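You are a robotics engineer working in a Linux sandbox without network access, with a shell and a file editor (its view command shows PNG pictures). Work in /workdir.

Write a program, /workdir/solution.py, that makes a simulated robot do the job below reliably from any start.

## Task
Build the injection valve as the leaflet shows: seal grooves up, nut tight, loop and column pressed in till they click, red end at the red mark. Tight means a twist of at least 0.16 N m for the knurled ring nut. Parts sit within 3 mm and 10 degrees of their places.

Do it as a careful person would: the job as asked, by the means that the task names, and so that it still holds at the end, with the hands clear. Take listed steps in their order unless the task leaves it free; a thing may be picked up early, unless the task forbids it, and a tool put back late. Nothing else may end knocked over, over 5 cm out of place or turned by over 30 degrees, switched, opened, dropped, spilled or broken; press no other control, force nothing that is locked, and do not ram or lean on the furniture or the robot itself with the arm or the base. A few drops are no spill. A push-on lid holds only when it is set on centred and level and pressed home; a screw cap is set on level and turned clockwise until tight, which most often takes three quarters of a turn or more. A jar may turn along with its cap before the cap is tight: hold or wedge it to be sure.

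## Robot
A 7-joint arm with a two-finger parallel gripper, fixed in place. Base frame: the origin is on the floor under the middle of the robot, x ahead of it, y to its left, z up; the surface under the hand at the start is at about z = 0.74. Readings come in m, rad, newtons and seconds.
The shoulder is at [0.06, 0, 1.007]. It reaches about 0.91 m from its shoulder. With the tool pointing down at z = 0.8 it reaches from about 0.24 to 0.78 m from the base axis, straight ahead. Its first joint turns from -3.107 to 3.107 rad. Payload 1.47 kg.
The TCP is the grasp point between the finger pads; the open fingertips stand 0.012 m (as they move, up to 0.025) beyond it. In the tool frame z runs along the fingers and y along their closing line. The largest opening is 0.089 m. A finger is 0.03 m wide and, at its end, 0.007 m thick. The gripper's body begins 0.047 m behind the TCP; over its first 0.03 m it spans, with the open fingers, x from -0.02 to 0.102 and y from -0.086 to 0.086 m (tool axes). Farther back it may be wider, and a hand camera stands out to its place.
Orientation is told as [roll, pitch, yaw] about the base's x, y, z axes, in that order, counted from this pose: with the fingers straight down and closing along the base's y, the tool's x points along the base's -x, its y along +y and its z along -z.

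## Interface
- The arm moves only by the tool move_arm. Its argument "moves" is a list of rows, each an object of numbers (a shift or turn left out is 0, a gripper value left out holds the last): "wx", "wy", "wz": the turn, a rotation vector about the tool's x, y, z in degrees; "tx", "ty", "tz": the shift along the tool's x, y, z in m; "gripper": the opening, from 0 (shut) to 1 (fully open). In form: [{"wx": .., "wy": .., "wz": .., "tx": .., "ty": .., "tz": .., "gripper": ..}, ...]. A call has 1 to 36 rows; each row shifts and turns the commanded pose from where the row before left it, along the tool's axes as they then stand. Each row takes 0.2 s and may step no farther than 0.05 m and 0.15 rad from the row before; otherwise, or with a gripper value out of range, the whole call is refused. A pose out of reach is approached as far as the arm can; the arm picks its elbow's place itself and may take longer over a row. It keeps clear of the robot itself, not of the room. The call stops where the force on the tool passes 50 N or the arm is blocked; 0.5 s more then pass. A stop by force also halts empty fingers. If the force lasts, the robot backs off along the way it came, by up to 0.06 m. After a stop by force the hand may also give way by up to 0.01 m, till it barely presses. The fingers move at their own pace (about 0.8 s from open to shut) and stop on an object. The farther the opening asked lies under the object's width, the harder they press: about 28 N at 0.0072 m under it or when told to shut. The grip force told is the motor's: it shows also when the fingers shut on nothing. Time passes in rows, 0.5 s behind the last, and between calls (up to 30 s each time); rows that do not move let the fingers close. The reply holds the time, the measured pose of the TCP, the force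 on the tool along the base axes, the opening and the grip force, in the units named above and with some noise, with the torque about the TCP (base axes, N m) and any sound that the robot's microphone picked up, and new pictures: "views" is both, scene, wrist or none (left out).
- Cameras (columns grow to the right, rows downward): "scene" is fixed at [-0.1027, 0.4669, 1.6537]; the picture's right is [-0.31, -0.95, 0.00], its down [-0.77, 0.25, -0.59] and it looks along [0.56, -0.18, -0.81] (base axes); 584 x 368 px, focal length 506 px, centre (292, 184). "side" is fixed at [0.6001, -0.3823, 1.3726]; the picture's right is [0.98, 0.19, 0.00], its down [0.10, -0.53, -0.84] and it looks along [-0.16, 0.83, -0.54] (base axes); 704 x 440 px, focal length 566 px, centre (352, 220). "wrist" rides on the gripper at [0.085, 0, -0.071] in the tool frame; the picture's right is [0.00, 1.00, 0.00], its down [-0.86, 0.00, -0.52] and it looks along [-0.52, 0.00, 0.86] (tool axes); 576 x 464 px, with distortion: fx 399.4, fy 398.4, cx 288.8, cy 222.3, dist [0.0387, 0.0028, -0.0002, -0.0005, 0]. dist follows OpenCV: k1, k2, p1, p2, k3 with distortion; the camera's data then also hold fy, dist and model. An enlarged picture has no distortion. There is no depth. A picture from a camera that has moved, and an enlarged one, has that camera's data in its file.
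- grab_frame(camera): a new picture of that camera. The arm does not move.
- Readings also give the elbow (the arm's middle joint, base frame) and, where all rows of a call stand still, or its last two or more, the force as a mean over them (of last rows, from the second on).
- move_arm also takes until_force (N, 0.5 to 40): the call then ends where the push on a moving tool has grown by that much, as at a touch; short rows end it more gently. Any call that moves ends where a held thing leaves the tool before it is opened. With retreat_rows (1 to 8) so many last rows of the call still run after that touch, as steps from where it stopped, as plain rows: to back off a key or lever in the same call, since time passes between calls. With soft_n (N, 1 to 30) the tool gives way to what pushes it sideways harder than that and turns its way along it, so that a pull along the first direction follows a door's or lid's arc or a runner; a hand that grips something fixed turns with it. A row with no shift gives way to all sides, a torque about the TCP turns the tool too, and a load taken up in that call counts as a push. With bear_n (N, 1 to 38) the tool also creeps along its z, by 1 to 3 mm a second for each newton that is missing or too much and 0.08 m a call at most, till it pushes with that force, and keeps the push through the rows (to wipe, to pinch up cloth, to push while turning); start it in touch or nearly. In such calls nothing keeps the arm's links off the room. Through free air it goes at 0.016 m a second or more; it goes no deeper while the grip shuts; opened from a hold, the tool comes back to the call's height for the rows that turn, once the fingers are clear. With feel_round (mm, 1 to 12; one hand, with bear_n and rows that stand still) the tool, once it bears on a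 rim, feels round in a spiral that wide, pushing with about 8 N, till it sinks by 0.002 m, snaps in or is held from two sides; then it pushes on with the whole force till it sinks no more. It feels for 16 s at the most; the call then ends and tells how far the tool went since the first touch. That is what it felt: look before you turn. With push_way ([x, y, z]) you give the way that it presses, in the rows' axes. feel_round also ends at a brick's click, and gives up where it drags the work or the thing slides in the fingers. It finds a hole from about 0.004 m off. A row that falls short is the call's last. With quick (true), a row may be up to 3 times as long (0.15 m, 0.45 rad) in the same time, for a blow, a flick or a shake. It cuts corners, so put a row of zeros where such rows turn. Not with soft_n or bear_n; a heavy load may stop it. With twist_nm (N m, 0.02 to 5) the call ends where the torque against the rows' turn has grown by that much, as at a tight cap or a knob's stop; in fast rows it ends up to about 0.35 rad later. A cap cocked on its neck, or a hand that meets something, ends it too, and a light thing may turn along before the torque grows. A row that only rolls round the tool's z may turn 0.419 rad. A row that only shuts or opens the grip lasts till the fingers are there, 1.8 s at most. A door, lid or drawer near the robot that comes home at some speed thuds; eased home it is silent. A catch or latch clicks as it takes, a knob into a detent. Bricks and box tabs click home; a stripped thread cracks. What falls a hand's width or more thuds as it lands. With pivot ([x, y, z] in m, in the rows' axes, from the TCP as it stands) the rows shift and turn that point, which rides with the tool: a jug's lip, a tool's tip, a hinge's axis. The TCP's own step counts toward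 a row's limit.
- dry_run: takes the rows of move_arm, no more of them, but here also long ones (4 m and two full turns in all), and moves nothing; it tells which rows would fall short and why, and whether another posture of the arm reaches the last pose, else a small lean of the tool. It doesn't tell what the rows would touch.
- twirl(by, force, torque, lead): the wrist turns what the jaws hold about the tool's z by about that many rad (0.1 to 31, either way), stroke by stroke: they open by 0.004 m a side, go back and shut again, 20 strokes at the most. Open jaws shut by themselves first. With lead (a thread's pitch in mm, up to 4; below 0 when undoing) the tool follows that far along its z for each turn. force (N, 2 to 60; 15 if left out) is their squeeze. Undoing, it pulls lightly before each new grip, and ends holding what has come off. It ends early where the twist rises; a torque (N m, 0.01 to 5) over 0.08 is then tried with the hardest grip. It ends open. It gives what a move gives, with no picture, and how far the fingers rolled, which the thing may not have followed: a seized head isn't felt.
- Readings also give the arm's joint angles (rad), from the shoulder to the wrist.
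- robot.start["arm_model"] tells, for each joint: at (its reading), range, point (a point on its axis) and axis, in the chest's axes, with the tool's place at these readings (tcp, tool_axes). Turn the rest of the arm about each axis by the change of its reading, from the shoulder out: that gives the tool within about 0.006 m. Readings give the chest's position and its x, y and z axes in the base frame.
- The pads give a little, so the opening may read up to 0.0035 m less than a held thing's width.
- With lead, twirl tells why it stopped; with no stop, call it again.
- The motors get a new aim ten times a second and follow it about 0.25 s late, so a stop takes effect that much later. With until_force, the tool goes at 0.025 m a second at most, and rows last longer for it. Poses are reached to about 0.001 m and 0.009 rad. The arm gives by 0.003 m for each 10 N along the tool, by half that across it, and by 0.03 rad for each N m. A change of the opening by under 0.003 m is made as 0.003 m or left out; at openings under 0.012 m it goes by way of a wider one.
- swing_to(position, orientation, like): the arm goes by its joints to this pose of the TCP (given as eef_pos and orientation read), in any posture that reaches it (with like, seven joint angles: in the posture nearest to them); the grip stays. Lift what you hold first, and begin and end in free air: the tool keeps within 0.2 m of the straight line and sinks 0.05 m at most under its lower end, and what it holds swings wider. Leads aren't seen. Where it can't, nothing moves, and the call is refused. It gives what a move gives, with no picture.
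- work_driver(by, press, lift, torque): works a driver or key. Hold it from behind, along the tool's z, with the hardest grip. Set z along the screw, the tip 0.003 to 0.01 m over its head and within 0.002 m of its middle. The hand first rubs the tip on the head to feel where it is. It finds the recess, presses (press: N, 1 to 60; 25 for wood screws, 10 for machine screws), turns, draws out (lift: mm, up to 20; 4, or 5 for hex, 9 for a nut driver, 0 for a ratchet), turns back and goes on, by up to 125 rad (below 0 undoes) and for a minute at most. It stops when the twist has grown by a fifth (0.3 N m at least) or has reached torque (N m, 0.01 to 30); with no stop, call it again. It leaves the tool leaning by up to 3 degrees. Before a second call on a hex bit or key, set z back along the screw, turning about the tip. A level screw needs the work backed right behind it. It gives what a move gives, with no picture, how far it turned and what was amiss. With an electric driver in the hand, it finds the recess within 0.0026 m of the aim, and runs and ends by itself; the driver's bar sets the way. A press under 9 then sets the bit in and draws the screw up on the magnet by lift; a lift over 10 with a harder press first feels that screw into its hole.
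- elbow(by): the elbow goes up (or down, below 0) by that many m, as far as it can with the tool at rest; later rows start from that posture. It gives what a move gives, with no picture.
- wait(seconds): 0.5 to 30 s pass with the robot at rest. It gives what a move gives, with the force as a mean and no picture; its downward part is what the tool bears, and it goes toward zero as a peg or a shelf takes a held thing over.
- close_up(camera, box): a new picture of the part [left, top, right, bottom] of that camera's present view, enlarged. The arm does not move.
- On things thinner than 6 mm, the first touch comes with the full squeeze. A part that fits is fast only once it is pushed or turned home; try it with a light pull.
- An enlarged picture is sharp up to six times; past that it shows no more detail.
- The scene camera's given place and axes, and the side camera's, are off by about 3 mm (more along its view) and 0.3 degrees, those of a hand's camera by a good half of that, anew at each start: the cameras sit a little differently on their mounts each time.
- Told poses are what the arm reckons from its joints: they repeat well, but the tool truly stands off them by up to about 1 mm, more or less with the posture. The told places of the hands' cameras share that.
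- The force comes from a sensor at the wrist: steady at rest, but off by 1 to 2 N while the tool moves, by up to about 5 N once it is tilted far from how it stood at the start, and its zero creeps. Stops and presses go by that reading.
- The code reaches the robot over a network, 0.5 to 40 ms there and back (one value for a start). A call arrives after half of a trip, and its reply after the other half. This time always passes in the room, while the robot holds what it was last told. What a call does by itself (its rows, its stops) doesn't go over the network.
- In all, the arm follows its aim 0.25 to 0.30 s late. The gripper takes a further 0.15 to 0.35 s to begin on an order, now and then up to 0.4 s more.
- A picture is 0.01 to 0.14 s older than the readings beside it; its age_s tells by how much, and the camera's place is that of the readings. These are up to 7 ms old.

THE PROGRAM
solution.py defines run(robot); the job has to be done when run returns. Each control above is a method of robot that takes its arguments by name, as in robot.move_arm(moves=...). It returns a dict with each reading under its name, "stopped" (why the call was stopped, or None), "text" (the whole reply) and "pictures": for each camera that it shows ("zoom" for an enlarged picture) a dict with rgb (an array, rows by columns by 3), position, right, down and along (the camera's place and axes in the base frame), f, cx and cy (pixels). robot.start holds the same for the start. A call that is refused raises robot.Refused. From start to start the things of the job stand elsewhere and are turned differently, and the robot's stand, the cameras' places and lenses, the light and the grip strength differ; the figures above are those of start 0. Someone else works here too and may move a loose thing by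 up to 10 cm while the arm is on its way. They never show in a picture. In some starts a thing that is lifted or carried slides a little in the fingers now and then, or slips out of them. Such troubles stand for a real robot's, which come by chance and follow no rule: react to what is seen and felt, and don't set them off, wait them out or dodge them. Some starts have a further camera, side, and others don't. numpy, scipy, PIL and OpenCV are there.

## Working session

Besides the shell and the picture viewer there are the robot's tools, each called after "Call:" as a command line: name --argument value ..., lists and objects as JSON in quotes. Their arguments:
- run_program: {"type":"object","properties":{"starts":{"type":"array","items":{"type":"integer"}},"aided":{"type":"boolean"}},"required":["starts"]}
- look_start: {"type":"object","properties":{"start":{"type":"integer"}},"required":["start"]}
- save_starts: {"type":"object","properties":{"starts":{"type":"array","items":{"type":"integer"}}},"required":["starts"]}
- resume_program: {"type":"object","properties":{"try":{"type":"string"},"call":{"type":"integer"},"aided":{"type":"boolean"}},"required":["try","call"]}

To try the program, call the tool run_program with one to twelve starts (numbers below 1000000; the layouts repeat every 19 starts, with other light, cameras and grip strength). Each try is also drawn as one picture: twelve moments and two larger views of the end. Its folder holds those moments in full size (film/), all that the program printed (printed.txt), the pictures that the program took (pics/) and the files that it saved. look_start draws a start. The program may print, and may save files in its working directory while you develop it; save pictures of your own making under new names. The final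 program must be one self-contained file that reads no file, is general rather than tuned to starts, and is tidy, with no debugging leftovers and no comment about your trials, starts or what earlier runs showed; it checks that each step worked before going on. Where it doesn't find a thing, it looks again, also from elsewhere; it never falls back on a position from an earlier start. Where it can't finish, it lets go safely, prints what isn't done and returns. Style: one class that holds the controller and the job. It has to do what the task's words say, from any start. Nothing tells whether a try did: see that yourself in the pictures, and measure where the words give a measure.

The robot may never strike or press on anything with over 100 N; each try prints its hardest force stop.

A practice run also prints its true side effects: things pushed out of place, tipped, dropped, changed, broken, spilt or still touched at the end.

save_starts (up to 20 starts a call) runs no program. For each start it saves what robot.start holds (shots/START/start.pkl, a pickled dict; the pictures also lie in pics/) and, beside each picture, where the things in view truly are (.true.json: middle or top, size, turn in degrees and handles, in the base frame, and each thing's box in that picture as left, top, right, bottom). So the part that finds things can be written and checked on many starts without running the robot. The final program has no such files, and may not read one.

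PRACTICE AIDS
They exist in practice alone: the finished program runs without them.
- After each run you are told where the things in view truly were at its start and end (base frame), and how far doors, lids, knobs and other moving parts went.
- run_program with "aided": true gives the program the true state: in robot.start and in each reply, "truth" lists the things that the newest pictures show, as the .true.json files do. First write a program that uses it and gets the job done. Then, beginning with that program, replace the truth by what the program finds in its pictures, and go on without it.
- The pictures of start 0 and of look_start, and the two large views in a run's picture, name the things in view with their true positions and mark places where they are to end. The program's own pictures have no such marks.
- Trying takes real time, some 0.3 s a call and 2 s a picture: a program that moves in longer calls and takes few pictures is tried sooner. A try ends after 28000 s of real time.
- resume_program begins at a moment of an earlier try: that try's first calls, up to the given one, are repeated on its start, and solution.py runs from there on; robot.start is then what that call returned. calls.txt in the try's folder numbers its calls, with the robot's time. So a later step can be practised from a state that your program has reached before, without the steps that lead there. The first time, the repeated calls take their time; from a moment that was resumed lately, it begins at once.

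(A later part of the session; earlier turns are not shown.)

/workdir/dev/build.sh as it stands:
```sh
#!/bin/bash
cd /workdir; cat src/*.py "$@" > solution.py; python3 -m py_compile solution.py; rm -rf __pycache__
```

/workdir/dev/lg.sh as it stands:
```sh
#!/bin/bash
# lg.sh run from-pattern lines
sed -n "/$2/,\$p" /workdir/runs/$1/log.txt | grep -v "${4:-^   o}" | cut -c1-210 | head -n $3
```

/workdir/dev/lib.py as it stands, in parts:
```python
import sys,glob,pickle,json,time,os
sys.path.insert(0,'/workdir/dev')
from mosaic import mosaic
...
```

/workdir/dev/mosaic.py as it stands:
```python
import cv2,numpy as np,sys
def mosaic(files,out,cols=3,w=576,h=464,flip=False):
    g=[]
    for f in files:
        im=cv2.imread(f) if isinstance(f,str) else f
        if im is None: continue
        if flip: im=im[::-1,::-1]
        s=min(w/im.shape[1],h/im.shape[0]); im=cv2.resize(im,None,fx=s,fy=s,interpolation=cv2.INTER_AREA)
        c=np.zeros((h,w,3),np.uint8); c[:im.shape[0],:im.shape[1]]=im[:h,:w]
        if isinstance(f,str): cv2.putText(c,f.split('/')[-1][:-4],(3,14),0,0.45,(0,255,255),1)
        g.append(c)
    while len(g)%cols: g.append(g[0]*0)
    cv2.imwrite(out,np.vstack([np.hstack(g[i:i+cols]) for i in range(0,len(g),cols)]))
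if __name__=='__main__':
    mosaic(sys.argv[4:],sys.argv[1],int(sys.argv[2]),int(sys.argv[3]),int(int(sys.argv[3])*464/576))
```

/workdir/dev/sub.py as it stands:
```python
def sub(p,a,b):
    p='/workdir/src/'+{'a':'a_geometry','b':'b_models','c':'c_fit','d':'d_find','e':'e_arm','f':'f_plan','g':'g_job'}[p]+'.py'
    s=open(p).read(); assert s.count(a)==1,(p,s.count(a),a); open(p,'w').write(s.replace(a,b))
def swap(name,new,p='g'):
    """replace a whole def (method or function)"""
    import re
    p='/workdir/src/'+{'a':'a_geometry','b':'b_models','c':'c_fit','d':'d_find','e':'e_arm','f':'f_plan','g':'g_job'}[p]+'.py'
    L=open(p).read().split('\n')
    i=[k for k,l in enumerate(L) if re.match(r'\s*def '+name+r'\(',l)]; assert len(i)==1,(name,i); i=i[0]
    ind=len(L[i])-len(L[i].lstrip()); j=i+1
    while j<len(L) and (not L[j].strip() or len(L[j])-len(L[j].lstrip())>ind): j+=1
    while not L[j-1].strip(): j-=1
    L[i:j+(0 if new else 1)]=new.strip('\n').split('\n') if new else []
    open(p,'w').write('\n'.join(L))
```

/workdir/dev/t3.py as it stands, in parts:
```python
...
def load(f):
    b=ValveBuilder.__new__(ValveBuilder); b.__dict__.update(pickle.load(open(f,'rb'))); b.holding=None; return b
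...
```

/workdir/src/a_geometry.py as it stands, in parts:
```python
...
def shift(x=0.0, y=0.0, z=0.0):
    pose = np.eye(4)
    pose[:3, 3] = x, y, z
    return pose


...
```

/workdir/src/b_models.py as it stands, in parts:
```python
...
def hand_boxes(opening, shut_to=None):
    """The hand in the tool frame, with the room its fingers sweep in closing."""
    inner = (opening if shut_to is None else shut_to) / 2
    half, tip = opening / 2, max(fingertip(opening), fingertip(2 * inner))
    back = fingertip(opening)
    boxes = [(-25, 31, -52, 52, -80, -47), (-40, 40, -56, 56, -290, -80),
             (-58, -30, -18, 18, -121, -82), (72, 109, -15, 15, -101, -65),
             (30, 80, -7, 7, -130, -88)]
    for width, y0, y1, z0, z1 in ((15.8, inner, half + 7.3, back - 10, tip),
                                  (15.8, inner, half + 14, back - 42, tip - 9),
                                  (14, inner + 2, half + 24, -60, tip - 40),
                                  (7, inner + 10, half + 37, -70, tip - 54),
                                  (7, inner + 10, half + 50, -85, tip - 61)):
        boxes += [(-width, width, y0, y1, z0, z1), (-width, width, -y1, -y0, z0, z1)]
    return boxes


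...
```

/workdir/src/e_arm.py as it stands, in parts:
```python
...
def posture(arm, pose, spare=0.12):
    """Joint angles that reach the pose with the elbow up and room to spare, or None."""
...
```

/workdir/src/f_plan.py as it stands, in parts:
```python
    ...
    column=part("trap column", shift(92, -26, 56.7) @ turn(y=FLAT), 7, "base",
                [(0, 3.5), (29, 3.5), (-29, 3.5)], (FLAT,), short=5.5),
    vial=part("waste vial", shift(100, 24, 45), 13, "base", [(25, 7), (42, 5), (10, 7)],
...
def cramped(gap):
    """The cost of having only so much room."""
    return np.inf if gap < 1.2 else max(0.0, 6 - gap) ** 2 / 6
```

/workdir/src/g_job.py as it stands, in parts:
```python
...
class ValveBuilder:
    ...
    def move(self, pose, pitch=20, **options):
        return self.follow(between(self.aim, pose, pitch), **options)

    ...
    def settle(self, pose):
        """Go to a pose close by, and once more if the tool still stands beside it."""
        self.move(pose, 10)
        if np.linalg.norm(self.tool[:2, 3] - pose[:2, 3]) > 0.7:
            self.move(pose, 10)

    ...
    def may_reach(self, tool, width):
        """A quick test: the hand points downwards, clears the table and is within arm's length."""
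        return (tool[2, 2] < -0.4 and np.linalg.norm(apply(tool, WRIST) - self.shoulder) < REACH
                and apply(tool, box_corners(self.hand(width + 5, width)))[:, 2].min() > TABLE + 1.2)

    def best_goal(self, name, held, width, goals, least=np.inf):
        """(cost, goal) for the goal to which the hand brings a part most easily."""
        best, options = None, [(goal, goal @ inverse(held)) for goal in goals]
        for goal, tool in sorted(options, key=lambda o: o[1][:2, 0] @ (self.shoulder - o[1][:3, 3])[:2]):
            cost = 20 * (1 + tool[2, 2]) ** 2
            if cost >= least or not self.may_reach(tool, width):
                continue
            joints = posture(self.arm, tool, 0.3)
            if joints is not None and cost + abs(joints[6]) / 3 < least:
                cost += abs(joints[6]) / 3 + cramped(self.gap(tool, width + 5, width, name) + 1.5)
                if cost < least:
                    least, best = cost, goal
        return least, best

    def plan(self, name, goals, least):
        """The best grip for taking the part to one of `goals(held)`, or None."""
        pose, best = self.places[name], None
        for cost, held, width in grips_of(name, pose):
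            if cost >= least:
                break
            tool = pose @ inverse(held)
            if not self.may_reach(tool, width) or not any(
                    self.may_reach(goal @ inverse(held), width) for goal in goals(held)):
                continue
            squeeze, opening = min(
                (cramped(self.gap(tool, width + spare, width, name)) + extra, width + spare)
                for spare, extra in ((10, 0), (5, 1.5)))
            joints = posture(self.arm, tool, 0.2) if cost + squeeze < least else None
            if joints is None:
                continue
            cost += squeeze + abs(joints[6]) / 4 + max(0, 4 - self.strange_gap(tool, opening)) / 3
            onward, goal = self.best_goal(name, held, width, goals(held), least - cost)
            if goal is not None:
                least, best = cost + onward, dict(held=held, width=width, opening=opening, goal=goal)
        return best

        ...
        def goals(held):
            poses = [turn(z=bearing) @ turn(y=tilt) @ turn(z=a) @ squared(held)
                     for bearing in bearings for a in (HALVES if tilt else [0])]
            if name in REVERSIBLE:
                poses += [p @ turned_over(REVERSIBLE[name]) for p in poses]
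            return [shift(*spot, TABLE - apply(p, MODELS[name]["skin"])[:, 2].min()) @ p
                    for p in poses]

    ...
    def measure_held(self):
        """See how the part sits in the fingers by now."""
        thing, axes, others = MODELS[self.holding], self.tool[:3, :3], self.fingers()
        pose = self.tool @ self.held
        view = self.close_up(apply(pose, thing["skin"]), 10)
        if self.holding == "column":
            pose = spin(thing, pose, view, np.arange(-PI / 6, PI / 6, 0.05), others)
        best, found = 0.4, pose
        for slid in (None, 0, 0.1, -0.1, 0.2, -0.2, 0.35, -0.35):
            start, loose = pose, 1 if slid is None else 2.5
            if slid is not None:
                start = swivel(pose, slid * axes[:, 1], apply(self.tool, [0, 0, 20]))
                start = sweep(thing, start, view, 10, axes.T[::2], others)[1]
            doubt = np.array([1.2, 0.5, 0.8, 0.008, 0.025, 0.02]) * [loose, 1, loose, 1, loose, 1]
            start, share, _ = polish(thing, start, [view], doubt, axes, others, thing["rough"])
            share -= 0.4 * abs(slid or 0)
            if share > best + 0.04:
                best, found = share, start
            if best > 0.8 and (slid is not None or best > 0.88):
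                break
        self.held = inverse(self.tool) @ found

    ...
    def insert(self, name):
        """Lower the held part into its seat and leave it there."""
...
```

```bash
cd /workdir && python3 - <<'EOF'
import json,glob
for s in range(0,19):
    for f in sorted(glob.glob(f'shots/{s}/pics/*scene*.true.json'))[:1]:
        t=json.load(open(f)); t=t.get('things',t) if isinstance(t,dict) else t
        for x in t:
            if x['name']=='trap column': print(s,{k:x[k] for k in x if k not in('box','name')})
EOF
dev/lg.sh 022_start10 '=== (.loop' 22 | sed 's/ T\[[^]]*\]//' | cut -c1-150
```

```text
0 {'centre': [0.638, 0.266, 0.747], 'size': [0.072, 0.016, 0.014], 'yaw': 54.0, 'tilt': 0, 'foot_top_z': [0.74, 0.754]}
1 {'centre': [0.397, 0.235, 0.747], 'size': [0.072, 0.016, 0.014], 'yaw': 179.0, 'tilt': 0, 'foot_top_z': [0.74, 0.754]}
2 {'centre': [0.571, 0.461, 0.747], 'size': [0.072, 0.016, 0.014], 'yaw': 72.0, 'tilt': 0, 'foot_top_z': [0.74, 0.754]}
3 {'centre': [0.645, 0.022, 0.747], 'size': [0.072, 0.016, 0.014], 'yaw': 169.0, 'tilt': 0, 'foot_top_z': [0.74, 0.754]}
4 {'centre': [0.602, 0.309, 0.747], 'size': [0.072, 0.016, 0.014], 'yaw': -107.0, 'tilt': 0, 'foot_top_z': [0.74, 0.754]}
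5 {'centre': [0.57, 0.428, 0.747], 'size': [0.072, 0.016, 0.014], 'yaw': 135.0, 'tilt': 0, 'foot_top_z': [0.74, 0.754]}
6 {'centre': [0.544, 0.294, 0.747], 'size': [0.072, 0.016, 0.014], 'yaw': 58.0, 'tilt': 0, 'foot_top_z': [0.74, 0.754]}
7 {'centre': [0.535, 0.469, 0.747], 'size': [0.072, 0.016, 0.014], 'yaw': 124.0, 'tilt': 0, 'foot_top_z': [0.74, 0.754]}
8 {'centre': [0.723, -0.006, 0.747], 'size': [0.072, 0.016, 0.014], 'yaw': -147.0, 'tilt': 0, 'foot_top_z': [0.74, 0.754]}
9 {'centre': [0.576, -0.07, 0.747], 'size': [0.072, 0.016, 0.014], 'yaw': 126.0, 'tilt': 0, 'foot_top_z': [0.74, 0.754]}
10 {'centre': [0.485, -0.02, 0.747], 'size': [0.072, 0.016, 0.014], 'yaw': 112.0, 'tilt': 0, 'foot_top_z': [0.74, 0.754]}
11 {'centre': [0.606, 0.292, 0.747], 'size': [0.072, 0.016, 0.014], 'yaw': 82.0, 'tilt': 0, 'foot_top_z': [0.74, 0.754]}
12 {'centre': [0.654, 0.092, 0.747], 'size': [0.072, 0.016, 0.014], 'yaw': -112.0, 'tilt': 0, 'foot_top_z': [0.74, 0.754]}
13 {'centre': [0.548, 0.352, 0.747], 'size': [0.072, 0.016, 0.014], 'yaw': 40.0, 'tilt': 0, 'foot_top_z': [0.74, 0.754]}
14 {'centre': [0.519, 0.376, 0.747], 'size': [0.072, 0.016, 0.014], 'yaw': -13.0, 'tilt': 0, 'foot_top_z': [0.74, 0.754]}
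15 {'centre': [0.68, 0.251, 0.747], 'size': [0.072, 0.016, 0.014], 'yaw': 113.0, 'tilt': 0, 'foot_top_z': [0.74, 0.754]}
16 {'centre': [0.489, -0.119, 0.747], 'size': [0.072, 0.016, 0.014], 'yaw': -173.0, 'tilt': 0, 'foot_top_z': [0.74, 0.754]}
17 {'centre': [0.539, 0.372, 0.747], 'size': [0.072, 0.016, 0.014], 'yaw': 140.0, 'tilt': 0, 'foot_top_z': [0.74, 0.754]}
18 {'centre': [0.58, -0.021, 0.747], 'size': [0.072, 0.016, 0.014], 'yaw': -103.0, 'tilt': 0, 'foot_top_z': [0.74, 0.754]}
[351 cpu1] attempt === ('loop',) True
[351] choose_grip column direct tilt -0>1 open 20 held [ 0.   0.  21.3] y90.0 t89.2
[362]  F[-0.7 -0.2 -0.3] w10.0 part [174.7 -74.4  16.9] y-68.1 t89.3 :: 
[368]  F[-0.6 -0.1  0.1] w10.0 part [ 92.  -26.1  74.1] y90.0 t90.0 :: 
[368] measure_held held [-3.8  1.1 31.7] y90.1 t84.9 ERR[  0.5  -3.8 -11. ] true y-90.0 t4
[370]  F[-0.7  0.1  0.2] w10.0 part [ 92.3 -25.6  72.8] y90.2 t89.9 :: 
[370] measure_held held [ 0.1  1.  22.6] y90.0 t87.6 ERR[ 0.8 -0.6 -1.3] true y-90.0 t6
[370] drift_of base [0.06 0.08] yaw-0.1
[371]  F[-10.6   1.4   7.3] w10.0 part [ 88.5 -27.2  69.1] y91.7 t89.3 :: 
[372]  F[-14.3   2.4  10.8] w10.0 part [ 88.4 -27.1  68.8] y91.5 t89.3 :: 
[374]  F[-4.4 -1.3  0.7] w10.0 part [ 88.8 -27.5  66.9] y92.1 t89.1 :: stopped in row 6: FORCE
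[378]  F[-13.8  -0.3   8.1] w10.0 part [ 89.1 -26.9  66.6] y91.8 t89.1 :: 
[380]  F[-14.8   0.5  10.1] w10.0 part [ 89.1 -26.1  65.4] y91.9 t88.9 :: 
[384]  F[-14.5  -0.6   8.1] w10.0 part [ 89.3 -26.7  65.3] y91.8 t89.1 :: 
[385]  F[-14.4   0.1   9.5] w10.0 part [ 89.2 -26.3  64.9] y91.9 t88.9 :: 
[387]  F[-11.6  -1.   -3.4] w10.0 part [ 92.  -30.2  68.3] y91.4 t89.3 :: 
[389]  F[-1.  -0.5  0. ] w10.0 part [ 91.5 -23.2  74.7] y89.0 t89.9 :: 
[389] measure_held held [-0.5  1.1 24.2] y89.8 t87.8 ERR[ 0.5 -1.1 -2.8] true y-91.0 t4
[389] drift_of base [0.21 0.23] yaw-0.1
[390]  F[-1.1 -0.3 -0.1] w10.0 part [ 91.3 -25.6  67.2] y89.5 t89.9 :: 
[392]  F[-0.9 -0.3  0.1] w10.0 part [ 91.5 -24.7  60.7] y89.5 t89.9 :: 
[395] inspect column [ 1.12 -1.48  0.01] ERR[ 0.7  0.2 -1.6] true y-90.0 t15
```

```bash
cd /workdir && ls runs/022_start10/film runs/022_start10/*column*.jpg | tr '\n' ' '; grep -n "column" runs/022_start10/log.txt | tail -32 | cut -c1-120; sed -n '/^.368. measure/,+12p' runs/022_start10/log.txt | grep -v "^   o" | cut -c1-150
```

```text
runs/022_start10/o008_column.jpg runs/022_start10/o015_column.jpg runs/022_start10/o090_column.jpg runs/022_start10/o091_column.jpg runs/022_start10/o092_column.jpg runs/022_start10/o093_column.jpg runs/022_start10/o094_column.jpg runs/022_start10/o095_column.jpg runs/022_start10/o096_column.jpg runs/022_start10/o097_column.jpg runs/022_start10/o098_column.jpg runs/022_start10/o099_column.jpg runs/022_start10/o100_column.jpg runs/022_start10/o101_column.jpg runs/022_start10/o102_column.jpg runs/022_start10/o103_column.jpg runs/022_start10/o104_column.jpg runs/022_start10/o105_column.jpg runs/022_start10/o106_column.jpg runs/022_start10/o108_column.jpg runs/022_start10/o109_column.jpg runs/022_start10/o110_column.jpg runs/022_start10/o111_column.jpg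 runs/022_start10/o112_column.jpg runs/022_start10/o113_column.jpg runs/022_start10/o114_column.jpg runs/022_start10/o115_column.jpg runs/022_start10/o117_column.jpg runs/022_start10/o118_column.jpg runs/022_start10/o119_column.jpg runs/022_start10/o120_column.jpg runs/022_start10/o121_column.jpg runs/022_start10/o122_column.jpg  runs/022_start10/film: 00_0s.png 01_16s.png 02_37s.png 03_64s.png 04_82s.png 05_102s.png 06_122s.png 07_152s.png 08_181s.png 09_325s.png 10_384s.png 11_444s.png 177:   o92 column 0.41 n35 [534.7  62.7 813.6] y-0.4 t89.6 d[0.2 0.3 0.1]
178:   o93 column 0.50 n41 [535.5  59.2 804. ] y0.1 t84.3 d[ 0.9 -0.4 -0.4]
179:   o94 column 0.39 n36 [534.8  54.8 805.5] y-0.7 t84.1 d[ 0.3 -1.2 -0.5]
180:   o95 column 0.47 n38 [535.3  62.1 806.1] y0.8 t78.5 d[0.8 0.5 0.5]
181:   o96 column 0.43 n47 [534.7  52.1 803.1] y-0.7 t79.2 d[ 0.2 -0.3 -0.5]
182:   o97 column 0.42 n33 [535.1  64.3 804.3] y0.8 t70.9 d[ 0.5 -0.3 -1.2]
183:   o98 column 0.38 n38 [534.3  55.5 813.2] y-0.6 t70.1 d[-0.2 -0.  -0.3]
186:   o99 column 0.46 n36 [534.6  62.6 813. ] y0.2 t89.9 d[-0.4 -0.1  0. ]
187:   o100 column 0.64 n49 [534.8  67.4 821.7] y1.2 t87.4 d[-0.2 -1.3 -1.3]
188:   o101 column 0.55 n41 [534.7  65.7 816.1] y-0.4 t86.4 d[-0.3  0.2  1.6]
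189:   o102 column 0.66 n51 [534.8  66.9 822.5] y1.6 t83.6 d[-0.1  0.3  0.5]
190:   o103 column 0.40 n29 [534.9  57.  821.6] y-1.8 t77.2 d[-0.1  0.   0.2]
191:   o104 column 0.45 n34 [534.7  60.6 817.6] y1.6 t79.7 d[-0.3 -0.3 -0. ]
192:   o105 column 0.44 n38 [535.   55.6 804. ] y-3.4 t69.2 d[-0.  -0.7 -0.8]
193:   o106 column 0.50 n36 [534.9  63.7 825.8] y3.0 t71.0 d[-0.   0.8  0.3]
206:   o108 column 0.64 n50 [537.6  63.6 814.5] y-0.8 t89.5 d[ 0.1 -0.  -0.3]
207:   o109 column 0.71 n54 [537.5  62.9 813.2] y-0.9 t89.9 d[ 0.1 -0.4 -0.4]
208:   o110 column 0.58 n44 [537.4  62.2 809.3] y-2.3 t84.7 d[ 0.  -0.3 -0.2]
209:   o111 column 0.63 n50 [537.4  63.4 815.5] y-0.6 t86.4 d[-0.   0.5 -0.3]
210:   o112 column 0.52 n39 [537.2  63.2 807.8] y-2.5 t79.3 d[-0.2  0.1  0.3]
211:   o113 column 0.38 n29 [538.1  65.  823.5] y-0.1 t78.5 d[ 0.5 -0.   0.1]
212:   o114 column 0.43 n32 [537.3  65.4 805.5] y-3.5 t69.9 d[-0.1  0.1 -0.1]
213:   o115 column 0.47 n33 [537.5  57.  816.3] y1.2 t69.4 d[ 0.2 -0.1  0.4]
219:   o117 column 0.69 n89 [534.7  63.3 795.9] y-0.2 t89.8 d[ 0.   0.2 -1. ]
220:   o118 column 0.27 n33 [535.3  63.6 800.3] y-1.1 t89.9 d[-0.6  0.1 -0.6]
221:   o119 column 0.78 n102 [534.7  64.2 795.4] y0.3 t89.7 d[-0.1  0.7  0.3]
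222:[395] inspect column [ 1.12 -1.48  0.01] ERR[ 0.7  0.2 -1.6] true y-90.0 t15
231:   o120 column 0.71 n93 [534.4  63.1 796.9] y0.2 t89.8 d[-0.2  0.   0.1]
232:   o121 column 0.54 n71 [534.4  63.8 796.1] y-0.2 t90.0 d[-0.3 -0.4  0.7]
233:   o122 column 0.69 n91 [534.4  63.9 796.4] y0.7 t89.4 d[-0.  -0.3  0.7]
234:[414] inspect column [0.22 0.07 0.  ] ERR[ 0.4  0.1 -0.1] true y-90.0 t15
236:[414 cpu3] attempt === ('column',) True
[368] measure_held held [-3.8  1.1 31.7] y90.1 t84.9 ERR[  0.5  -3.8 -11. ] true y-90.0 t4
[370]  F[-0.7  0.1  0.2] T[0.0, -0.1, 0.01] w10.0 part [ 92.3 -25.6  72.8] y90.2 t89.9 :: 
[370] measure_held held [ 0.1  1.  22.6] y90.0 t87.6 ERR[ 0.8 -0.6 -1.3] true y-90.0 t6
[370] drift_of base [0.06 0.08] yaw-0.1
```

```bash
cd /workdir/runs/022_start10 && python3 ../../dev/mosaic.py /tmp/m.jpg 2 620 film/10_384s.png o091_column.jpg o109_column.jpg o119_column.jpg; grep "^.37[12]" log.txt | cut -c1-150
```

```text
[371]  F[-10.6   1.4   7.3] T[0.49, -1.1, 0.9] w10.0 part [ 88.5 -27.2  69.1] y91.7 t89.3 :: 
[372]  F[-14.3   2.4  10.8] T[0.72, -1.47, 1.23] w10.0 part [ 88.4 -27.1  68.8] y91.5 t89.3 :: 
```

View /tmp/m.jpg

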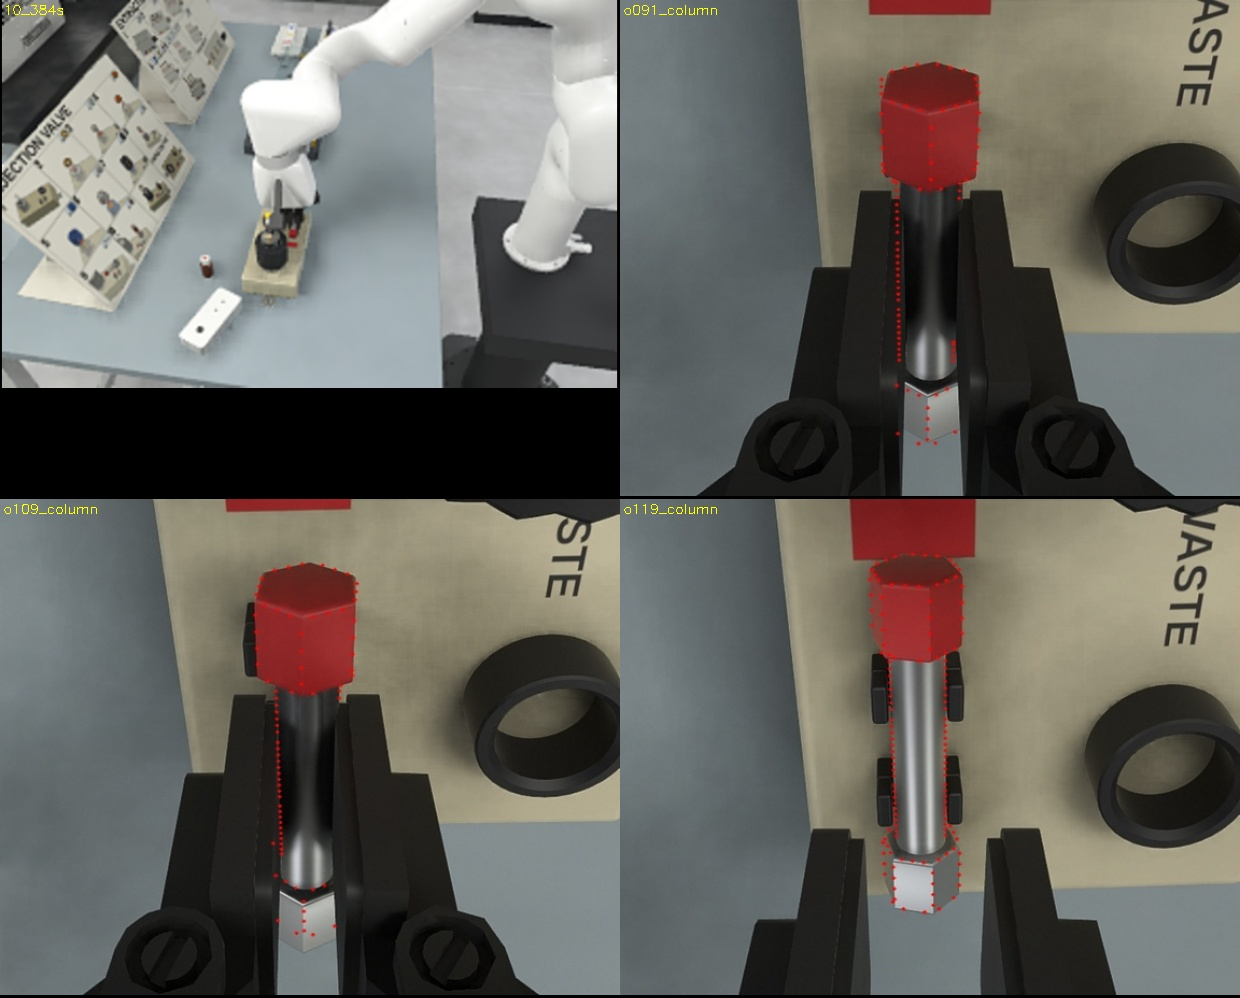

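```bash
cd /workdir && cat > /tmp/e2.py <<'EOF'
import sys; sys.path.insert(0,'/workdir/dev')
from sub import *
sub('b','''    boxes = [(-25, 31, -52, 52, -80, -47), (-40, 40, -56, 56, -290, -80),
             (-58, -30, -18, 18, -121, -82), (72, 109, -15, 15, -101, -65),
             (30, 80, -7, 7, -130, -88)]''','''    boxes = [(-26, 33, -54, 54, -80, -47), (-42, 42, -58, 58, -290, -78),
             (-61, -30, -21, 21, -124, -79), (67, 113, -24, 24, -104, -61),
             (30, 80, -10, 10, -133, -85)]''')
sub('f','[(0, 3.5), (29, 3.5), (-29, 3.5)]','[(29, 3.5), (-29, 3.5), (0, 3.5)]')
sub('g','''        self.move(pose, 10)
        if np.linalg.norm(self.tool[:2, 3] - pose[:2, 3]) > 0.7:
            self.move(pose, 10)''','''        if (self.move(pose, 5, until_force=8)
                and np.linalg.norm(self.tool[:2, 3] - pose[:2, 3]) > 0.7):
            self.move(pose, 5)''')
sub('g','goals, least=np.inf):','goals, least=np.inf, slack=1.2):')
sub('g','''not self.may_reach(tool, width):
                continue
            joints = posture(self.arm, tool, 0.3)
            if joints is not None and cost + abs(joints[6]) / 3 < least:
                cost += abs(joints[6]) / 3 + cramped(self.gap(tool, width + 5, width, name) + 1.5)
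''','''not self.may_reach(shift(z=slack) @ tool, width):
                continue
            joints = posture(self.arm, tool, 0.3 - slack / 10)
            if joints is not None and cost + abs(joints[6]) / 3 < least:
                gap = self.gap(tool, width + 5, width, name)
                cost += abs(joints[6]) / 3 + cramped(gap + 1.5 + slack)
''')
sub('g','goals(held), least - cost)','goals(held), least - cost, 0)')
sub('g','share -= 0.4 * abs(slid or 0)','share -= 0.3 * abs(slid or 0) + 0.01 * np.linalg.norm(start[:3, 3] - pose[:3, 3])')
EOF
python3 /tmp/e2.py && dev/build.sh dev/hooks.py
```

```text
(no output)
```

Call:
run_program --starts '[10,13,14,15,16,17,18]' --aided true

```text
start 10: the program ran to its end; ended at 612 s after 354 calls; force stops 0; side effects: none; picture: runs/023_start10/film.png
truly, at the start (base frame, m): thrust bearing middle [0.603, -0.061, 0.744], turned -65.0 degrees; rotor shaft middle [0.738, 0.115, 0.759], turned -162.0 degrees; rotor seal middle [0.413, 0.239, 0.744], turned 150.0 degrees; stator ring middle [0.815, 0.321, 0.753], turned -18.0 degrees; stator middle [0.683, -0.153, 0.751], turned -88.0 degrees; waste vial middle [0.686, 0.161, 0.764], turned 25.0 degrees; knurled ring nut middle [0.48, -0.143, 0.765], turned 95.0 degrees; sample loop middle [0.638, 0.243, 0.788], turned -111.0 degrees; trap column middle [0.485, -0.02, 0.747], turned 112.0 degrees; blue stopcock middle [0.544, -0.26, 0.775], turned -90.0 degrees; red stopcock middle [0.544, -0.304, 0.775], turned -90.0 degrees; yellow stopcock middle [0.544, -0.216, 0.775], turned -90.0 degrees; yellow sorbent cartridge middle [0.593, -0.26, 0.777], turned -90.0 degrees; red sorbent cartridge middle [0.593, -0.304, 0.777], turned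 -90.0 degrees; blue sorbent cartridge middle [0.593, -0.216, 0.777], turned -90.0 degrees; red fraction tube middle [0.637, -0.26, 0.789], turned -90.0 degrees
truly, at the end (base frame, m): thrust bearing middle [0.56, 0.155, 0.817], turned -35.0 degrees; rotor shaft middle [0.56, 0.155, 0.818], turned -90.0 degrees; rotor seal middle [0.56, 0.155, 0.835], turned 90.0 degrees; stator ring middle [0.56, 0.155, 0.826], turned -90.0 degrees; stator middle [0.56, 0.155, 0.85], turned -90.0 degrees; waste vial middle [0.584, 0.055, 0.809], turned 8.0 degrees; knurled ring nut middle [0.56, 0.155, 0.827], turned 12.0 degrees; sample loop middle [0.56, 0.155, 0.885], turned -90.0 degrees; trap column middle [0.534, 0.063, 0.797], turned -91.0 degrees; valve parts stand middle [0.647, 0.266, 0.752], turned -111.0 degrees; blue fraction tube middle [0.637, -0.216, 0.789], turned -90.0 degrees; blue sorbent cartridge middle [0.593, -0.216, 0.777], turned -90.0 degrees; yellow stopcock middle [0.544, -0.216, 0.775], turned -90.0 degrees; valve leaflet middle [0.913, 0.056, 0.873], turned -92.0 degrees; red fraction tube middle [0.637, -0.26, 0.789], turned -90.0 degrees; yellow sorbent cartridge middle [0.593, -0.26, 0.777], turned -90.0 degrees
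install ring: it doesn't go in | install ring: it doesn't go in | The valve is built.

start 13: the program ran to its end; ended at 77 s after 63 calls; force stops 0; side effects: none; picture: runs/023_start13/film.png
truly, at the start (base frame, m): thrust bearing middle [0.493, 0.594, 0.744], turned 138.0 degrees; rotor shaft middle [0.554, 0.52, 0.759], turned 163.0 degrees; rotor seal middle [0.291, 0.548, 0.744], turned -11.0 degrees; stator ring middle [0.37, 0.332, 0.753], turned -21.0 degrees; stator middle [0.483, 0.285, 0.751], turned 47.0 degrees; waste vial middle [0.596, 0.34, 0.764], turned -101.0 degrees; knurled ring nut middle [0.526, 0.216, 0.765], turned -147.0 degrees; sample loop middle [0.426, 0.57, 0.788], turned -33.0 degrees; trap column middle [0.548, 0.352, 0.747], turned 40.0 degrees; valve parts stand middle [0.405, 0.583, 0.752], turned -33.0 degrees
truly, at the end (base frame, m): thrust bearing middle [0.392, 0.47, 0.817], turned 122.0 degrees; rotor shaft middle [0.554, 0.52, 0.759], turned 163.0 degrees; rotor seal middle [0.291, 0.548, 0.744], turned -11.0 degrees; stator ring middle [0.37, 0.332, 0.753], turned -21.0 degrees; stator middle [0.483, 0.285, 0.751], turned 47.0 degrees; waste vial middle [0.596, 0.34, 0.764], turned -101.0 degrees; knurled ring nut middle [0.526, 0.216, 0.765], turned -147.0 degrees; sample loop middle [0.426, 0.57, 0.788], turned -33.0 degrees; trap column middle [0.548, 0.352, 0.747], turned 40.0 degrees; valve parts stand middle [0.405, 0.583, 0.752], turned -33.0 degrees; valve leaflet middle [0.668, 0.681, 0.873], turned -58.0 degrees; yellow stopcock middle [0.644, 0.197, 0.775], turned -45.0 degrees; blue sorbent cartridge middle [0.678, 0.231, 0.777], turned -45.0 degrees; blue fraction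 tube middle [0.709, 0.262, 0.789], turned -45.0 degrees
install rotor: a pose is out of reach | install rotor: a pose is out of reach | install rotor: a pose is out of reach | install rotor: a pose is out of reach | install rotor: a pose is out of reach | install rotor: a pose is out of reach | install rotor: a pose is out of reach | Not fitted: rotor shaft, rotor seal, stator ring, stator, ring nut, sample loop, trap column, waste vial

start 14: the program ran to its end; ended at 463 s after 225 calls; force stops 0; side effects: none; picture: runs/023_start14/film.png
truly, at the start (base frame, m): thrust bearing middle [0.292, 0.649, 0.744], turned -21.0 degrees; rotor shaft middle [0.209, 0.425, 0.759], turned 49.0 degrees; rotor seal middle [0.209, 0.514, 0.744], turned 38.0 degrees; stator ring middle [0.267, 0.398, 0.753], turned 67.0 degrees; stator middle [0.458, 0.606, 0.751], turned 53.0 degrees; waste vial middle [0.592, 0.385, 0.764], turned 124.0 degrees; knurled ring nut middle [0.44, 0.254, 0.765], turned -97.0 degrees; sample loop middle [0.492, 0.679, 0.788], turned -68.0 degrees; trap column middle [0.519, 0.376, 0.747], turned -13.0 degrees
truly, at the end (base frame, m): thrust bearing middle [0.322, 0.541, 0.817], turned -22.0 degrees; rotor shaft middle [0.322, 0.541, 0.818], turned -45.0 degrees; rotor seal middle [0.322, 0.541, 0.835], turned -45.0 degrees; stator ring middle [0.322, 0.541, 0.826], turned 135.0 degrees; stator middle [0.322, 0.541, 0.85], turned 135.0 degrees; waste vial middle [0.41, 0.487, 0.809], turned 166.0 degrees; knurled ring nut middle [0.322, 0.541, 0.827], turned -45.0 degrees; sample loop middle [0.322, 0.541, 0.885], turned -45.0 degrees; trap column middle [0.369, 0.457, 0.797], turned -44.0 degrees;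 valve parts stand middle [0.483, 0.702, 0.752], turned -68.0 degrees; blue fraction tube middle [0.639, 0.333, 0.789], turned -45.0 degrees; blue sorbent cartridge middle [0.607, 0.302, 0.777], turned -45.0 degrees; yellow stopcock middle [0.573, 0.268, 0.775], turned -45.0 degrees; red fraction tube middle [0.67, 0.302, 0.789], turned -45.0 degrees; yellow sorbent cartridge middle [0.639, 0.271, 0.777], turned -45.0 degrees; blue stopcock middle [0.604, 0.236, 0.775], turned -45.0 degrees
The valve is built.

start 15: the program ran to its end; ended at 402 s after 213 calls; force stops 0; side effects: none; picture: runs/023_start15/film.png
truly, at the start (base frame, m): thrust bearing middle [0.587, 0.269, 0.744], turned 129.0 degrees; rotor shaft middle [0.397, 0.148, 0.759], turned -165.0 degrees; rotor seal middle [0.344, 0.167, 0.744], turned -119.0 degrees; stator ring middle [0.467, 0.019, 0.753], turned -35.0 degrees; stator middle [0.532, 0.341, 0.751], turned -61.0 degrees; waste vial middle [0.664, 0.113, 0.764], turned 94.0 degrees; knurled ring nut middle [0.757, 0.008, 0.765], turned 42.0 degrees; sample loop middle [0.402, 0.289, 0.788], turned -28.0 degrees; trap column middle [0.68, 0.251, 0.747], turned 113.0 degrees; valve parts stand middle [0.38, 0.301, 0.752], turned -28.0 degrees
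truly, at the end (base frame, m): thrust bearing middle [0.495, 0.16, 0.817], turned 160.0 degrees; rotor shaft middle [0.495, 0.16, 0.818], turned 180.0 degrees; rotor seal middle [0.495, 0.16, 0.835], turned -180.0 degrees; stator ring middle [0.495, 0.16, 0.826], turned 0.0 degrees; stator middle [0.495, 0.16, 0.85], turned -1.0 degrees; waste vial middle [0.595, 0.185, 0.809], turned 108.0 degrees; knurled ring nut middle [0.495, 0.16, 0.827], turned 74.0 degrees; sample loop middle [0.495, 0.16, 0.885], turned -1.0 degrees; trap column middle [0.587, 0.134, 0.797], turned 0.0 degrees; blue fraction tube middle [0.866, 0.237, 0.789], turned 0.0 degrees; valve parts stand middle [0.38, 0.301, 0.752], turned -28.0 degrees; blue sorbent cartridge middle [0.866, 0.193, 0.777], turned 0.0 degrees; yellow stopcock middle [0.866, 0.145, 0.775], turned 0.0 degrees; valve leaflet middle [0.641, 0.518, 0.873], turned 6.0 degrees; red fraction tube middle [0.91, 0.237, 0.789], turned 0.0 degrees; yellow sorbent cartridge middle [0.91, 0.193, 0.777], turned 0.0 degrees
The valve is built.

start 16: the program ran to its end; ended at 393 s after 208 calls; force stops 0; side effects: none; picture: runs/023_start16/film.png
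truly, at the start (base frame, m): thrust bearing middle [0.605, 0.021, 0.744], turned 24.0 degrees; rotor shaft middle [0.67, -0.08, 0.759], turned 113.0 degrees; rotor seal middle [0.373, 0.255, 0.744], turned -86.0 degrees; stator ring middle [0.7, 0.285, 0.753], turned -170.0 degrees; stator middle [0.718, 0.165, 0.751], turned 20.0 degrees; waste vial middle [0.533, -0.069, 0.764], turned 83.0 degrees; knurled ring nut middle [0.386, -0.158, 0.765], turned 159.0 degrees; sample loop middle [0.624, 0.213, 0.788], turned -78.0 degrees; trap column middle [0.489, -0.119, 0.747], turned -173.0 degrees; yellow stopcock middle [0.494, -0.216, 0.775], turned -90.0 degrees; blue sorbent cartridge middle [0.543, -0.216, 0.777], turned -90.0 degrees; blue fraction tube middle [0.587, -0.216, 0.789], turned -90.0 degrees; blue stopcock middle [0.494, -0.26, 0.775], turned -90.0 degrees; yellow sorbent cartridge middle [0.543, -0.26, 0.777], turned -90.0 degrees
truly, at the end (base frame, m): thrust bearing middle [0.51, 0.155, 0.817], turned 53.0 degrees; rotor shaft middle [0.51, 0.155, 0.818], turned 89.0 degrees; rotor seal middle [0.51, 0.155, 0.835], turned -90.0 degrees; stator ring middle [0.51, 0.155, 0.826], turned -90.0 degrees; stator middle [0.51, 0.155, 0.85], turned 90.0 degrees; waste vial middle [0.535, 0.055, 0.809], turned 86.0 degrees; knurled ring nut middle [0.51, 0.155, 0.827], turned -117.0 degrees; sample loop middle [0.51, 0.155, 0.885], turned -90.0 degrees; trap column middle [0.484, 0.063, 0.797], turned -90.0 degrees; valve parts stand middle [0.619, 0.237, 0.752], turned -78.0 degrees; blue fraction tube middle [0.587, -0.216, 0.789], turned -90.0 degrees; blue sorbent cartridge middle [0.543, -0.216, 0.777], turned -90.0 degrees; yellow stopcock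 middle [0.494, -0.216, 0.775], turned -90.0 degrees; red fraction tube middle [0.587, -0.26, 0.789], turned -90.0 degrees; yellow sorbent cartridge middle [0.543, -0.26, 0.777], turned -90.0 degrees; blue stopcock middle [0.494, -0.26, 0.775], turned -90.0 degrees
The valve is built.

start 17: the program ran to its end; ended at 405 s after 216 calls; force stops 0; side effects: none; picture: runs/023_start17/film.png
truly, at the start (base frame, m): thrust bearing middle [0.287, 0.436, 0.744], turned -117.0 degrees; rotor shaft middle [0.519, 0.492, 0.759], turned -40.0 degrees; rotor seal middle [0.232, 0.58, 0.744], turned 56.0 degrees; stator ring middle [0.333, 0.717, 0.753], turned -128.0 degrees; stator middle [0.306, 0.315, 0.751], turned 78.0 degrees; waste vial middle [0.573, 0.416, 0.764], turned -21.0 degrees; knurled ring nut middle [0.541, 0.272, 0.765], turned -18.0 degrees; sample loop middle [0.424, 0.585, 0.788], turned -50.0 degrees; trap column middle [0.539, 0.372, 0.747], turned 140.0 degrees
truly, at the end (base frame, m): thrust bearing middle [0.358, 0.506, 0.817], turned -148.0 degrees; rotor shaft middle [0.357, 0.506, 0.818], turned -45.0 degrees; rotor seal middle [0.357, 0.506, 0.835], turned 134.0 degrees; stator ring middle [0.358, 0.506, 0.826], turned 136.0 degrees; stator middle [0.357, 0.506, 0.85], turned 135.0 degrees; waste vial middle [0.445, 0.452, 0.809], turned -11.0 degrees; knurled ring nut middle [0.357, 0.506, 0.826], turned -3.0 degrees; sample loop middle [0.357, 0.506, 0.885], turned -45.0 degrees; trap column middle [0.404, 0.422, 0.797], turned -45.0 degrees; valve parts stand middle [0.408, 0.604, 0.752], turned -50.0 degrees; blue fraction tube middle [0.674, 0.298, 0.789], turned -45.0 degrees; blue sorbent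 cartridge middle [0.643, 0.266, 0.777], turned -45.0 degrees; yellow stopcock middle [0.609, 0.232, 0.775], turned -45.0 degrees; valve leaflet middle [0.619, 0.724, 0.873], turned -43.0 degrees; red fraction tube middle [0.705, 0.266, 0.789], turned -45.0 degrees; yellow sorbent cartridge middle [0.674, 0.235, 0.777], turned -45.0 degrees
The valve is built.

start 18: the program ran to its end; ended at 241 s after 216 calls; force stops 0; side effects: none; picture: runs/023_start18/film.png
truly, at the start (base frame, m): thrust bearing middle [0.427, 0.103, 0.744], turned -113.0 degrees; rotor shaft middle [0.382, 0.181, 0.759], turned -99.0 degrees; rotor seal middle [0.449, 0.381, 0.744], turned 145.0 degrees; stator ring middle [0.537, 0.437, 0.753], turned 137.0 degrees; stator middle [0.641, 0.152, 0.751], turned -99.0 degrees; waste vial middle [0.698, 0.034, 0.764], turned 1.0 degrees; knurled ring nut middle [0.483, 0.004, 0.765], turned -134.0 degrees; sample loop middle [0.631, 0.342, 0.788], turned -79.0 degrees; trap column middle [0.58, -0.021, 0.747], turned -103.0 degrees; yellow stopcock middle [0.494, -0.116, 0.775], turned -90.0 degrees; blue sorbent cartridge middle [0.543, -0.116, 0.777], turned -90.0 degrees; blue stopcock middle [0.494, -0.16, 0.775], turned -90.0 degrees; yellow sorbent cartridge middle [0.543, -0.16, 0.777], turned -90.0 degrees; blue fraction tube middle [0.587, -0.116, 0.789], turned -90.0 degrees; red stopcock middle [0.494, -0.204, 0.775], turned -90.0 degrees; red fraction tube middle [0.587, -0.16, 0.789], turned -90.0 degrees
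truly, at the end (base frame, m): thrust bearing middle [0.51, 0.255, 0.817], turned -105.0 degrees; rotor shaft middle [0.51, 0.255, 0.818], turned -91.0 degrees; rotor seal middle [0.511, 0.255, 0.835], turned 89.0 degrees; stator ring middle [0.51, 0.255, 0.826], turned 90.0 degrees; stator middle [0.575, 0.022, 0.759], turned -125.0 degrees; waste vial middle [0.698, 0.034, 0.764], turned 1.0 degrees; knurled ring nut middle [0.483, 0.004, 0.765], turned -134.0 degrees; sample loop middle [0.631, 0.342, 0.788], turned -79.0 degrees; trap column middle [0.58, -0.024, 0.747], turned -104.0 degrees; vacuum gauge middle [0.631, -0.16, 0.788], turned -90.0 degrees; blue fraction tube middle [0.587, -0.116, 0.789], turned -90.0 degrees; red fraction tube middle [0.587, -0.16, 0.789], turned -90.0 degrees; yellow fraction tube middle [0.587, -0.204, 0.789], turned -90.0 degrees; blue sorbent cartridge middle [0.543, -0.116, 0.777], turned -90.0 degrees; yellow sorbent cartridge middle [0.543, -0.16, 0.777], turned -90.0 degrees; valve leaflet middle [0.916, 0.173, 0.873], turned -79.0 degrees
install stator: it slipped out of the fingers | install stator: there is no way to grip it | install stator: there is no way to grip it | install stator: there is no way to grip it | install stator: there is no way to grip it | install stator: there is no way to grip it | install stator: there is no way to grip it | Not fitted: stator, ring nut, sample loop, trap column, waste vial
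```

```bash
cd /workdir && dev/lg.sh 023_start13 '=== (.bear' 6 | sed 's/ T\[[^]]*\]//' | cut -c1-170; echo; dev/lg.sh 023_start18 '=== (.ring' 14 | sed 's/ T\[[^]]*\]//' | cut -c1-170; echo;  dev/lg.sh 023_start10 '=== (.seal' 48 | cut -c1-170
```

```text
[66 cpu2] attempt === ('bearing',) True
[66 cpu1] choose_grip rotor direct tilt 0>0 open 39 held [ 0.  -0.  51.2] y90.0 t0.0
install rotor: a pose is out of reach
[66 cpu1] attempt === ('rotor',) False
[66 cpu1] choose_grip rotor direct tilt 0>0 open 39 held [ 0.  -0.  51.2] y90.0 t0.0
install rotor: a pose is out of reach

[150 cpu1] attempt === ('ring',) True
[150] choose_grip stator direct tilt 0>-0 open 43 held [ 0.   0.  33.5] y120.0 t0.0
[159]  F[ 0.2 -0.2 -1.5] w32.8 part [103.  131.6   9.6] y-8.5 t0.1 :: 
install stator: it slipped out of the fingers
[161] attempt === ('stator',) False
[204 cpu21] search stator [895.4  17.2 761.9] y-109.8 t75.1 up-0.3 ERR[309.8  -3.9   0. ] true y-125.0 t25
[204] choose_grip stator DETOUR [651.6 129.2 747.4] y-33.3 t20.1 tilt 64>-21 open 53 held [ 2.6 -0.  24.1] y51.7 t40.9
[226 cpu11] search stator [818.7 273.6 763.2] y55.2 t70.1 up-0.3 ERR[251.6 245.    0.5] true y-125.0 t25
install stator: there is no way to grip it
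[226 cpu35] attempt === ('stator',) False
install stator: there is no way to grip it
[226 cpu2] attempt === ('stator',) False
install stator: there is no way to grip it
[226 cpu2] attempt === ('stator',) False

[111 cpu2] attempt === ('seal',) True
[111 cpu1] choose_grip ring direct tilt 24>24 open 53 held [-4.5  0.  38.8] y-132.4 t24.0
[122]  F[-0.4 -0.4  0.1] T[0.05, -0.03, 0.01] w42.8 part [-167.   255.7   10.6] y-108.3 t0.0 :: 
[126]  F[-0.1 -0.1  0. ] T[0.02, 0.02, 0.0] w42.8 part [  1.   -0.2 113.1] y-179.9 t0.4 :: 
[126] measure_held held [-5.7 -1.1 38.8] y-132.7 t22.8 ERR[ 0.9  0.  -0.7] true y-95.0 t1
[126] drift_of base [0.19 0.01] yaw0.0
[127]  F[-0.3  0.   0. ] T[0.03, -0.02, 0.01] w42.8 part [ -0.7   0.8 106.5] y179.8 t0.3 :: 
[128]  F[-0.2 -0.2 -0.2] T[0.04, 0.0, 0.02] w42.8 part [ -0.4   0.2 106.5] y-179.9 t0.2 :: 
[130]  F[-0.4 -0.5  0.6] T[0.06, -0.03, 0.04] w42.8 part [ -0.1   0.2 105.1] y-179.9 t0.1 :: stopped in row 5: FORCE
[134]  F[ 0.1 -0.7  5.2] T[-0.03, 0.04, 0.03] w42.8 part [ -1.    1.3 104.7] y-179.9 t0.2 :: 
[136]  F[ 0.1 -0.5  0.9] T[0.0, 0.0, 0.02] w42.8 part [  0.1   1.7 102.9] y-179.8 t0.5 :: stopped in row 7: FORCE
[140]  F[ 0.9 -1.3  4.7] T[0.0, -0.03, 0.04] w42.8 part [ -0.3  -0.2 102.4] y179.7 t0.5 :: 
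[142]  F[-0.3 -0.4  0.7] T[0.05, -0.05, 0.03] w42.8 part [ -0.5  -0.6 102.5] y179.6 t0.5 :: stopped in row 4: FORCE
[143]  F[-0.3 -0.3 -0.4] T[0.04, -0.03, 0.03] w42.8 part [  0.4  -0.2 112.5] y-179.9 t0.2 :: 
[144]  F[-0.2 -0.3 -0.1] T[0.06, -0.02, 0.02] w42.8 part [  0.3  -0.1 112.7] y-179.8 t0.2 :: 
[144] measure_held held [-9.  -0.6 36.7] y-129.5 t34.7 ERR[1.4 0.2 0.1] true y-96.0 t12
[146]  F[-0.2 -0.6  0.1] T[0.1, 0.01, 0.06] w42.8 part [ -0.3   0.1 112.7] y-179.9 t0.1 :: 
[146] measure_held held [-9.1 -0.6 36.8] y-129.5 t34.8 ERR[ 0.8  0.4 -0.6] true y-96.0 t0
[146] drift_of base [ 0.23 -0.42] yaw-0.0
[147]  F[-0.4 -0.3 -0.1] T[0.06, -0.02, 0.05] w42.8 part [  1.   -0.4 105.9] y-179.8 t0.2 :: 
[148]  F[-0.5 -0.4  0. ] T[0.07, -0.03, 0.07] w42.8 part [  0.   -0.3 106.1] y179.8 t0.3 :: 
[149]  F[-0.5 -0.4  0.9] T[0.07, 0.01, 0.05] w42.8 part [  0.1  -0.4 104.7] y179.7 t0.2 :: stopped in row 5: FORCE
[154]  F[ 1.  -0.2  5.4] T[0.02, -0.06, 0.08] w42.8 part [  0.5   1.6 104.4] y-179.9 t0.1 :: 
[155]  F[-0.3 -0.3  0.8] T[0.08, -0.03, 0.08] w42.8 part [  0.7   1.3 104.4] y-179.9 t0.1 :: stopped in row 2: FORCE
[159]  F[ 0.7 -1.   4.6] T[0.0, 0.0, 0.07] w42.8 part [ -0.2   0.4 103.2] y-179.9 t0.2 :: 
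[160]  F[-0.7 -0.2  1.1] T[0.06, 0.0, 0.05] w42.8 part [ -0.4  -0.  103. ] y-179.9 t0.5 :: stopped in row 3: FORCE
[161]  F[-0.8 -0.3 -0.6] T[0.03, -0.08, 0.08] w42.8 part [  0.8  -0.7 112.2] y-179.9 t0.1 :: 
[163]  F[-0.4 -0.2  0. ] T[0.05, -0.03, 0.06] w42.8 part [  0.3  -0.2 113.1] y-179.9 t0.4 :: 
[163] measure_held held [-10.3  -0.9  35.4] y-127.0 t40.1 ERR[ 1.1 -0.6 -0.4] true y-97.0 t5
[164]  F[-0.5 -0.5  0. ] T[0.09, -0.02, 0.09] w42.8 part [  0.3   0.2 112.7] y179.9 t0.2 :: 
[164] measure_held held [-10.2  -1.2  35.3] y-126.8 t40.0 ERR[ 1.  -0.1 -0.2] true y-96.0 t0
[164] drift_of base [0. 0.] yaw0.0
[166]  F[-0.7 -0.3  0.1] T[0.07, -0.01, 0.07] w42.8 part [ -0.4   0.4 105.6] y-179.8 t0.2 :: 
[167]  F[-0.5 -0.6  1. ] T[0.06, 0.0, 0.06] w42.8 part [ -0.9   0.5 104.9] y-179.9 t0.2 :: stopped in row 6: FORCE
[172]  F[ 0.3 -1.2  5.9] T[0.01, 0.04, 0.07] w42.8 part [ -0.6   1.8 104. ] y179.9 t0.0 :: 
[173]  F[-0.3 -0.5  0.7] T[0.07, -0.02, 0.08] w42.4 part [ -0.3   1.8 103.2] y179.8 t0.1 :: stopped in row 5: FORCE
[178]  F[ 0.4 -1.4  5.7] T[-0.02, 0.03, 0.06] w42.4 part [ -0.8   0.6 102.9] y179.9 t0.1 :: 
[179]  F[ 0.2 -0.7  0.6] T[0.05, 0.02, 0.06] w42.4 part [ -0.7   0.4 102.7] y179.9 t0.1 :: stopped in row 4: FORCE
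[180]  F[-0.2 -0.6 -0.5] T[0.08, 0.0, 0.06] w42.4 part [ -0.9   0.4 113. ] y-179.6 t0.1 :: 
[181]  F[-0.1 -0.3  0.1] T[0.08, 0.04, 0.05] w42.4 part [  0.   -0.9 112.4] y-180.0 t0.2 :: 
[181] measure_held held [-12.5  -1.3  32.6] y-121.8 t49.9 ERR[ 1.   0.  -0.1] true y-97.0 t10
[183]  F[-0.2 -0.1  0.3] T[0.07, 0.05, 0.04] w42.4 part [ -0.    0.7 112.1] y179.9 t0.1 :: 
[183] measure_held held [-12.4  -1.   32.7] y-121.7 t49.9 ERR[ 1.3 -0.3  0. ] true y-97.0 t0
[183] drift_of base [ 0.53 -0.37] yaw-0.0
[185]  F[-0.4 -0.7  0. ] T[0.09, 0.01, 0.11] w42.4 part [  0.5  -0.4 106.4] y179.9 t0.2 :: 
[186]  F[-0.4 -0.7  1. ] T[0.07, -0.03, 0.09] w42.4 part [  0.3  -0.3 105.2] y180.0 t0.2 :: stopped in row 6: FORCE
[191]  F[-0.1 -0.7  5.8] T[-0.02, -0.14, 0.07] w42.4 part [  1.1   0.6 104.8] y179.8 t0.0 :: 
[192]  F[-0.5 -0.4  0.9] T[0.04, -0.02, 0.07] w42.4 part [  1.4  -0.5 105.1] y179.9 t0.1 :: stopped in row 3: FORCE
```

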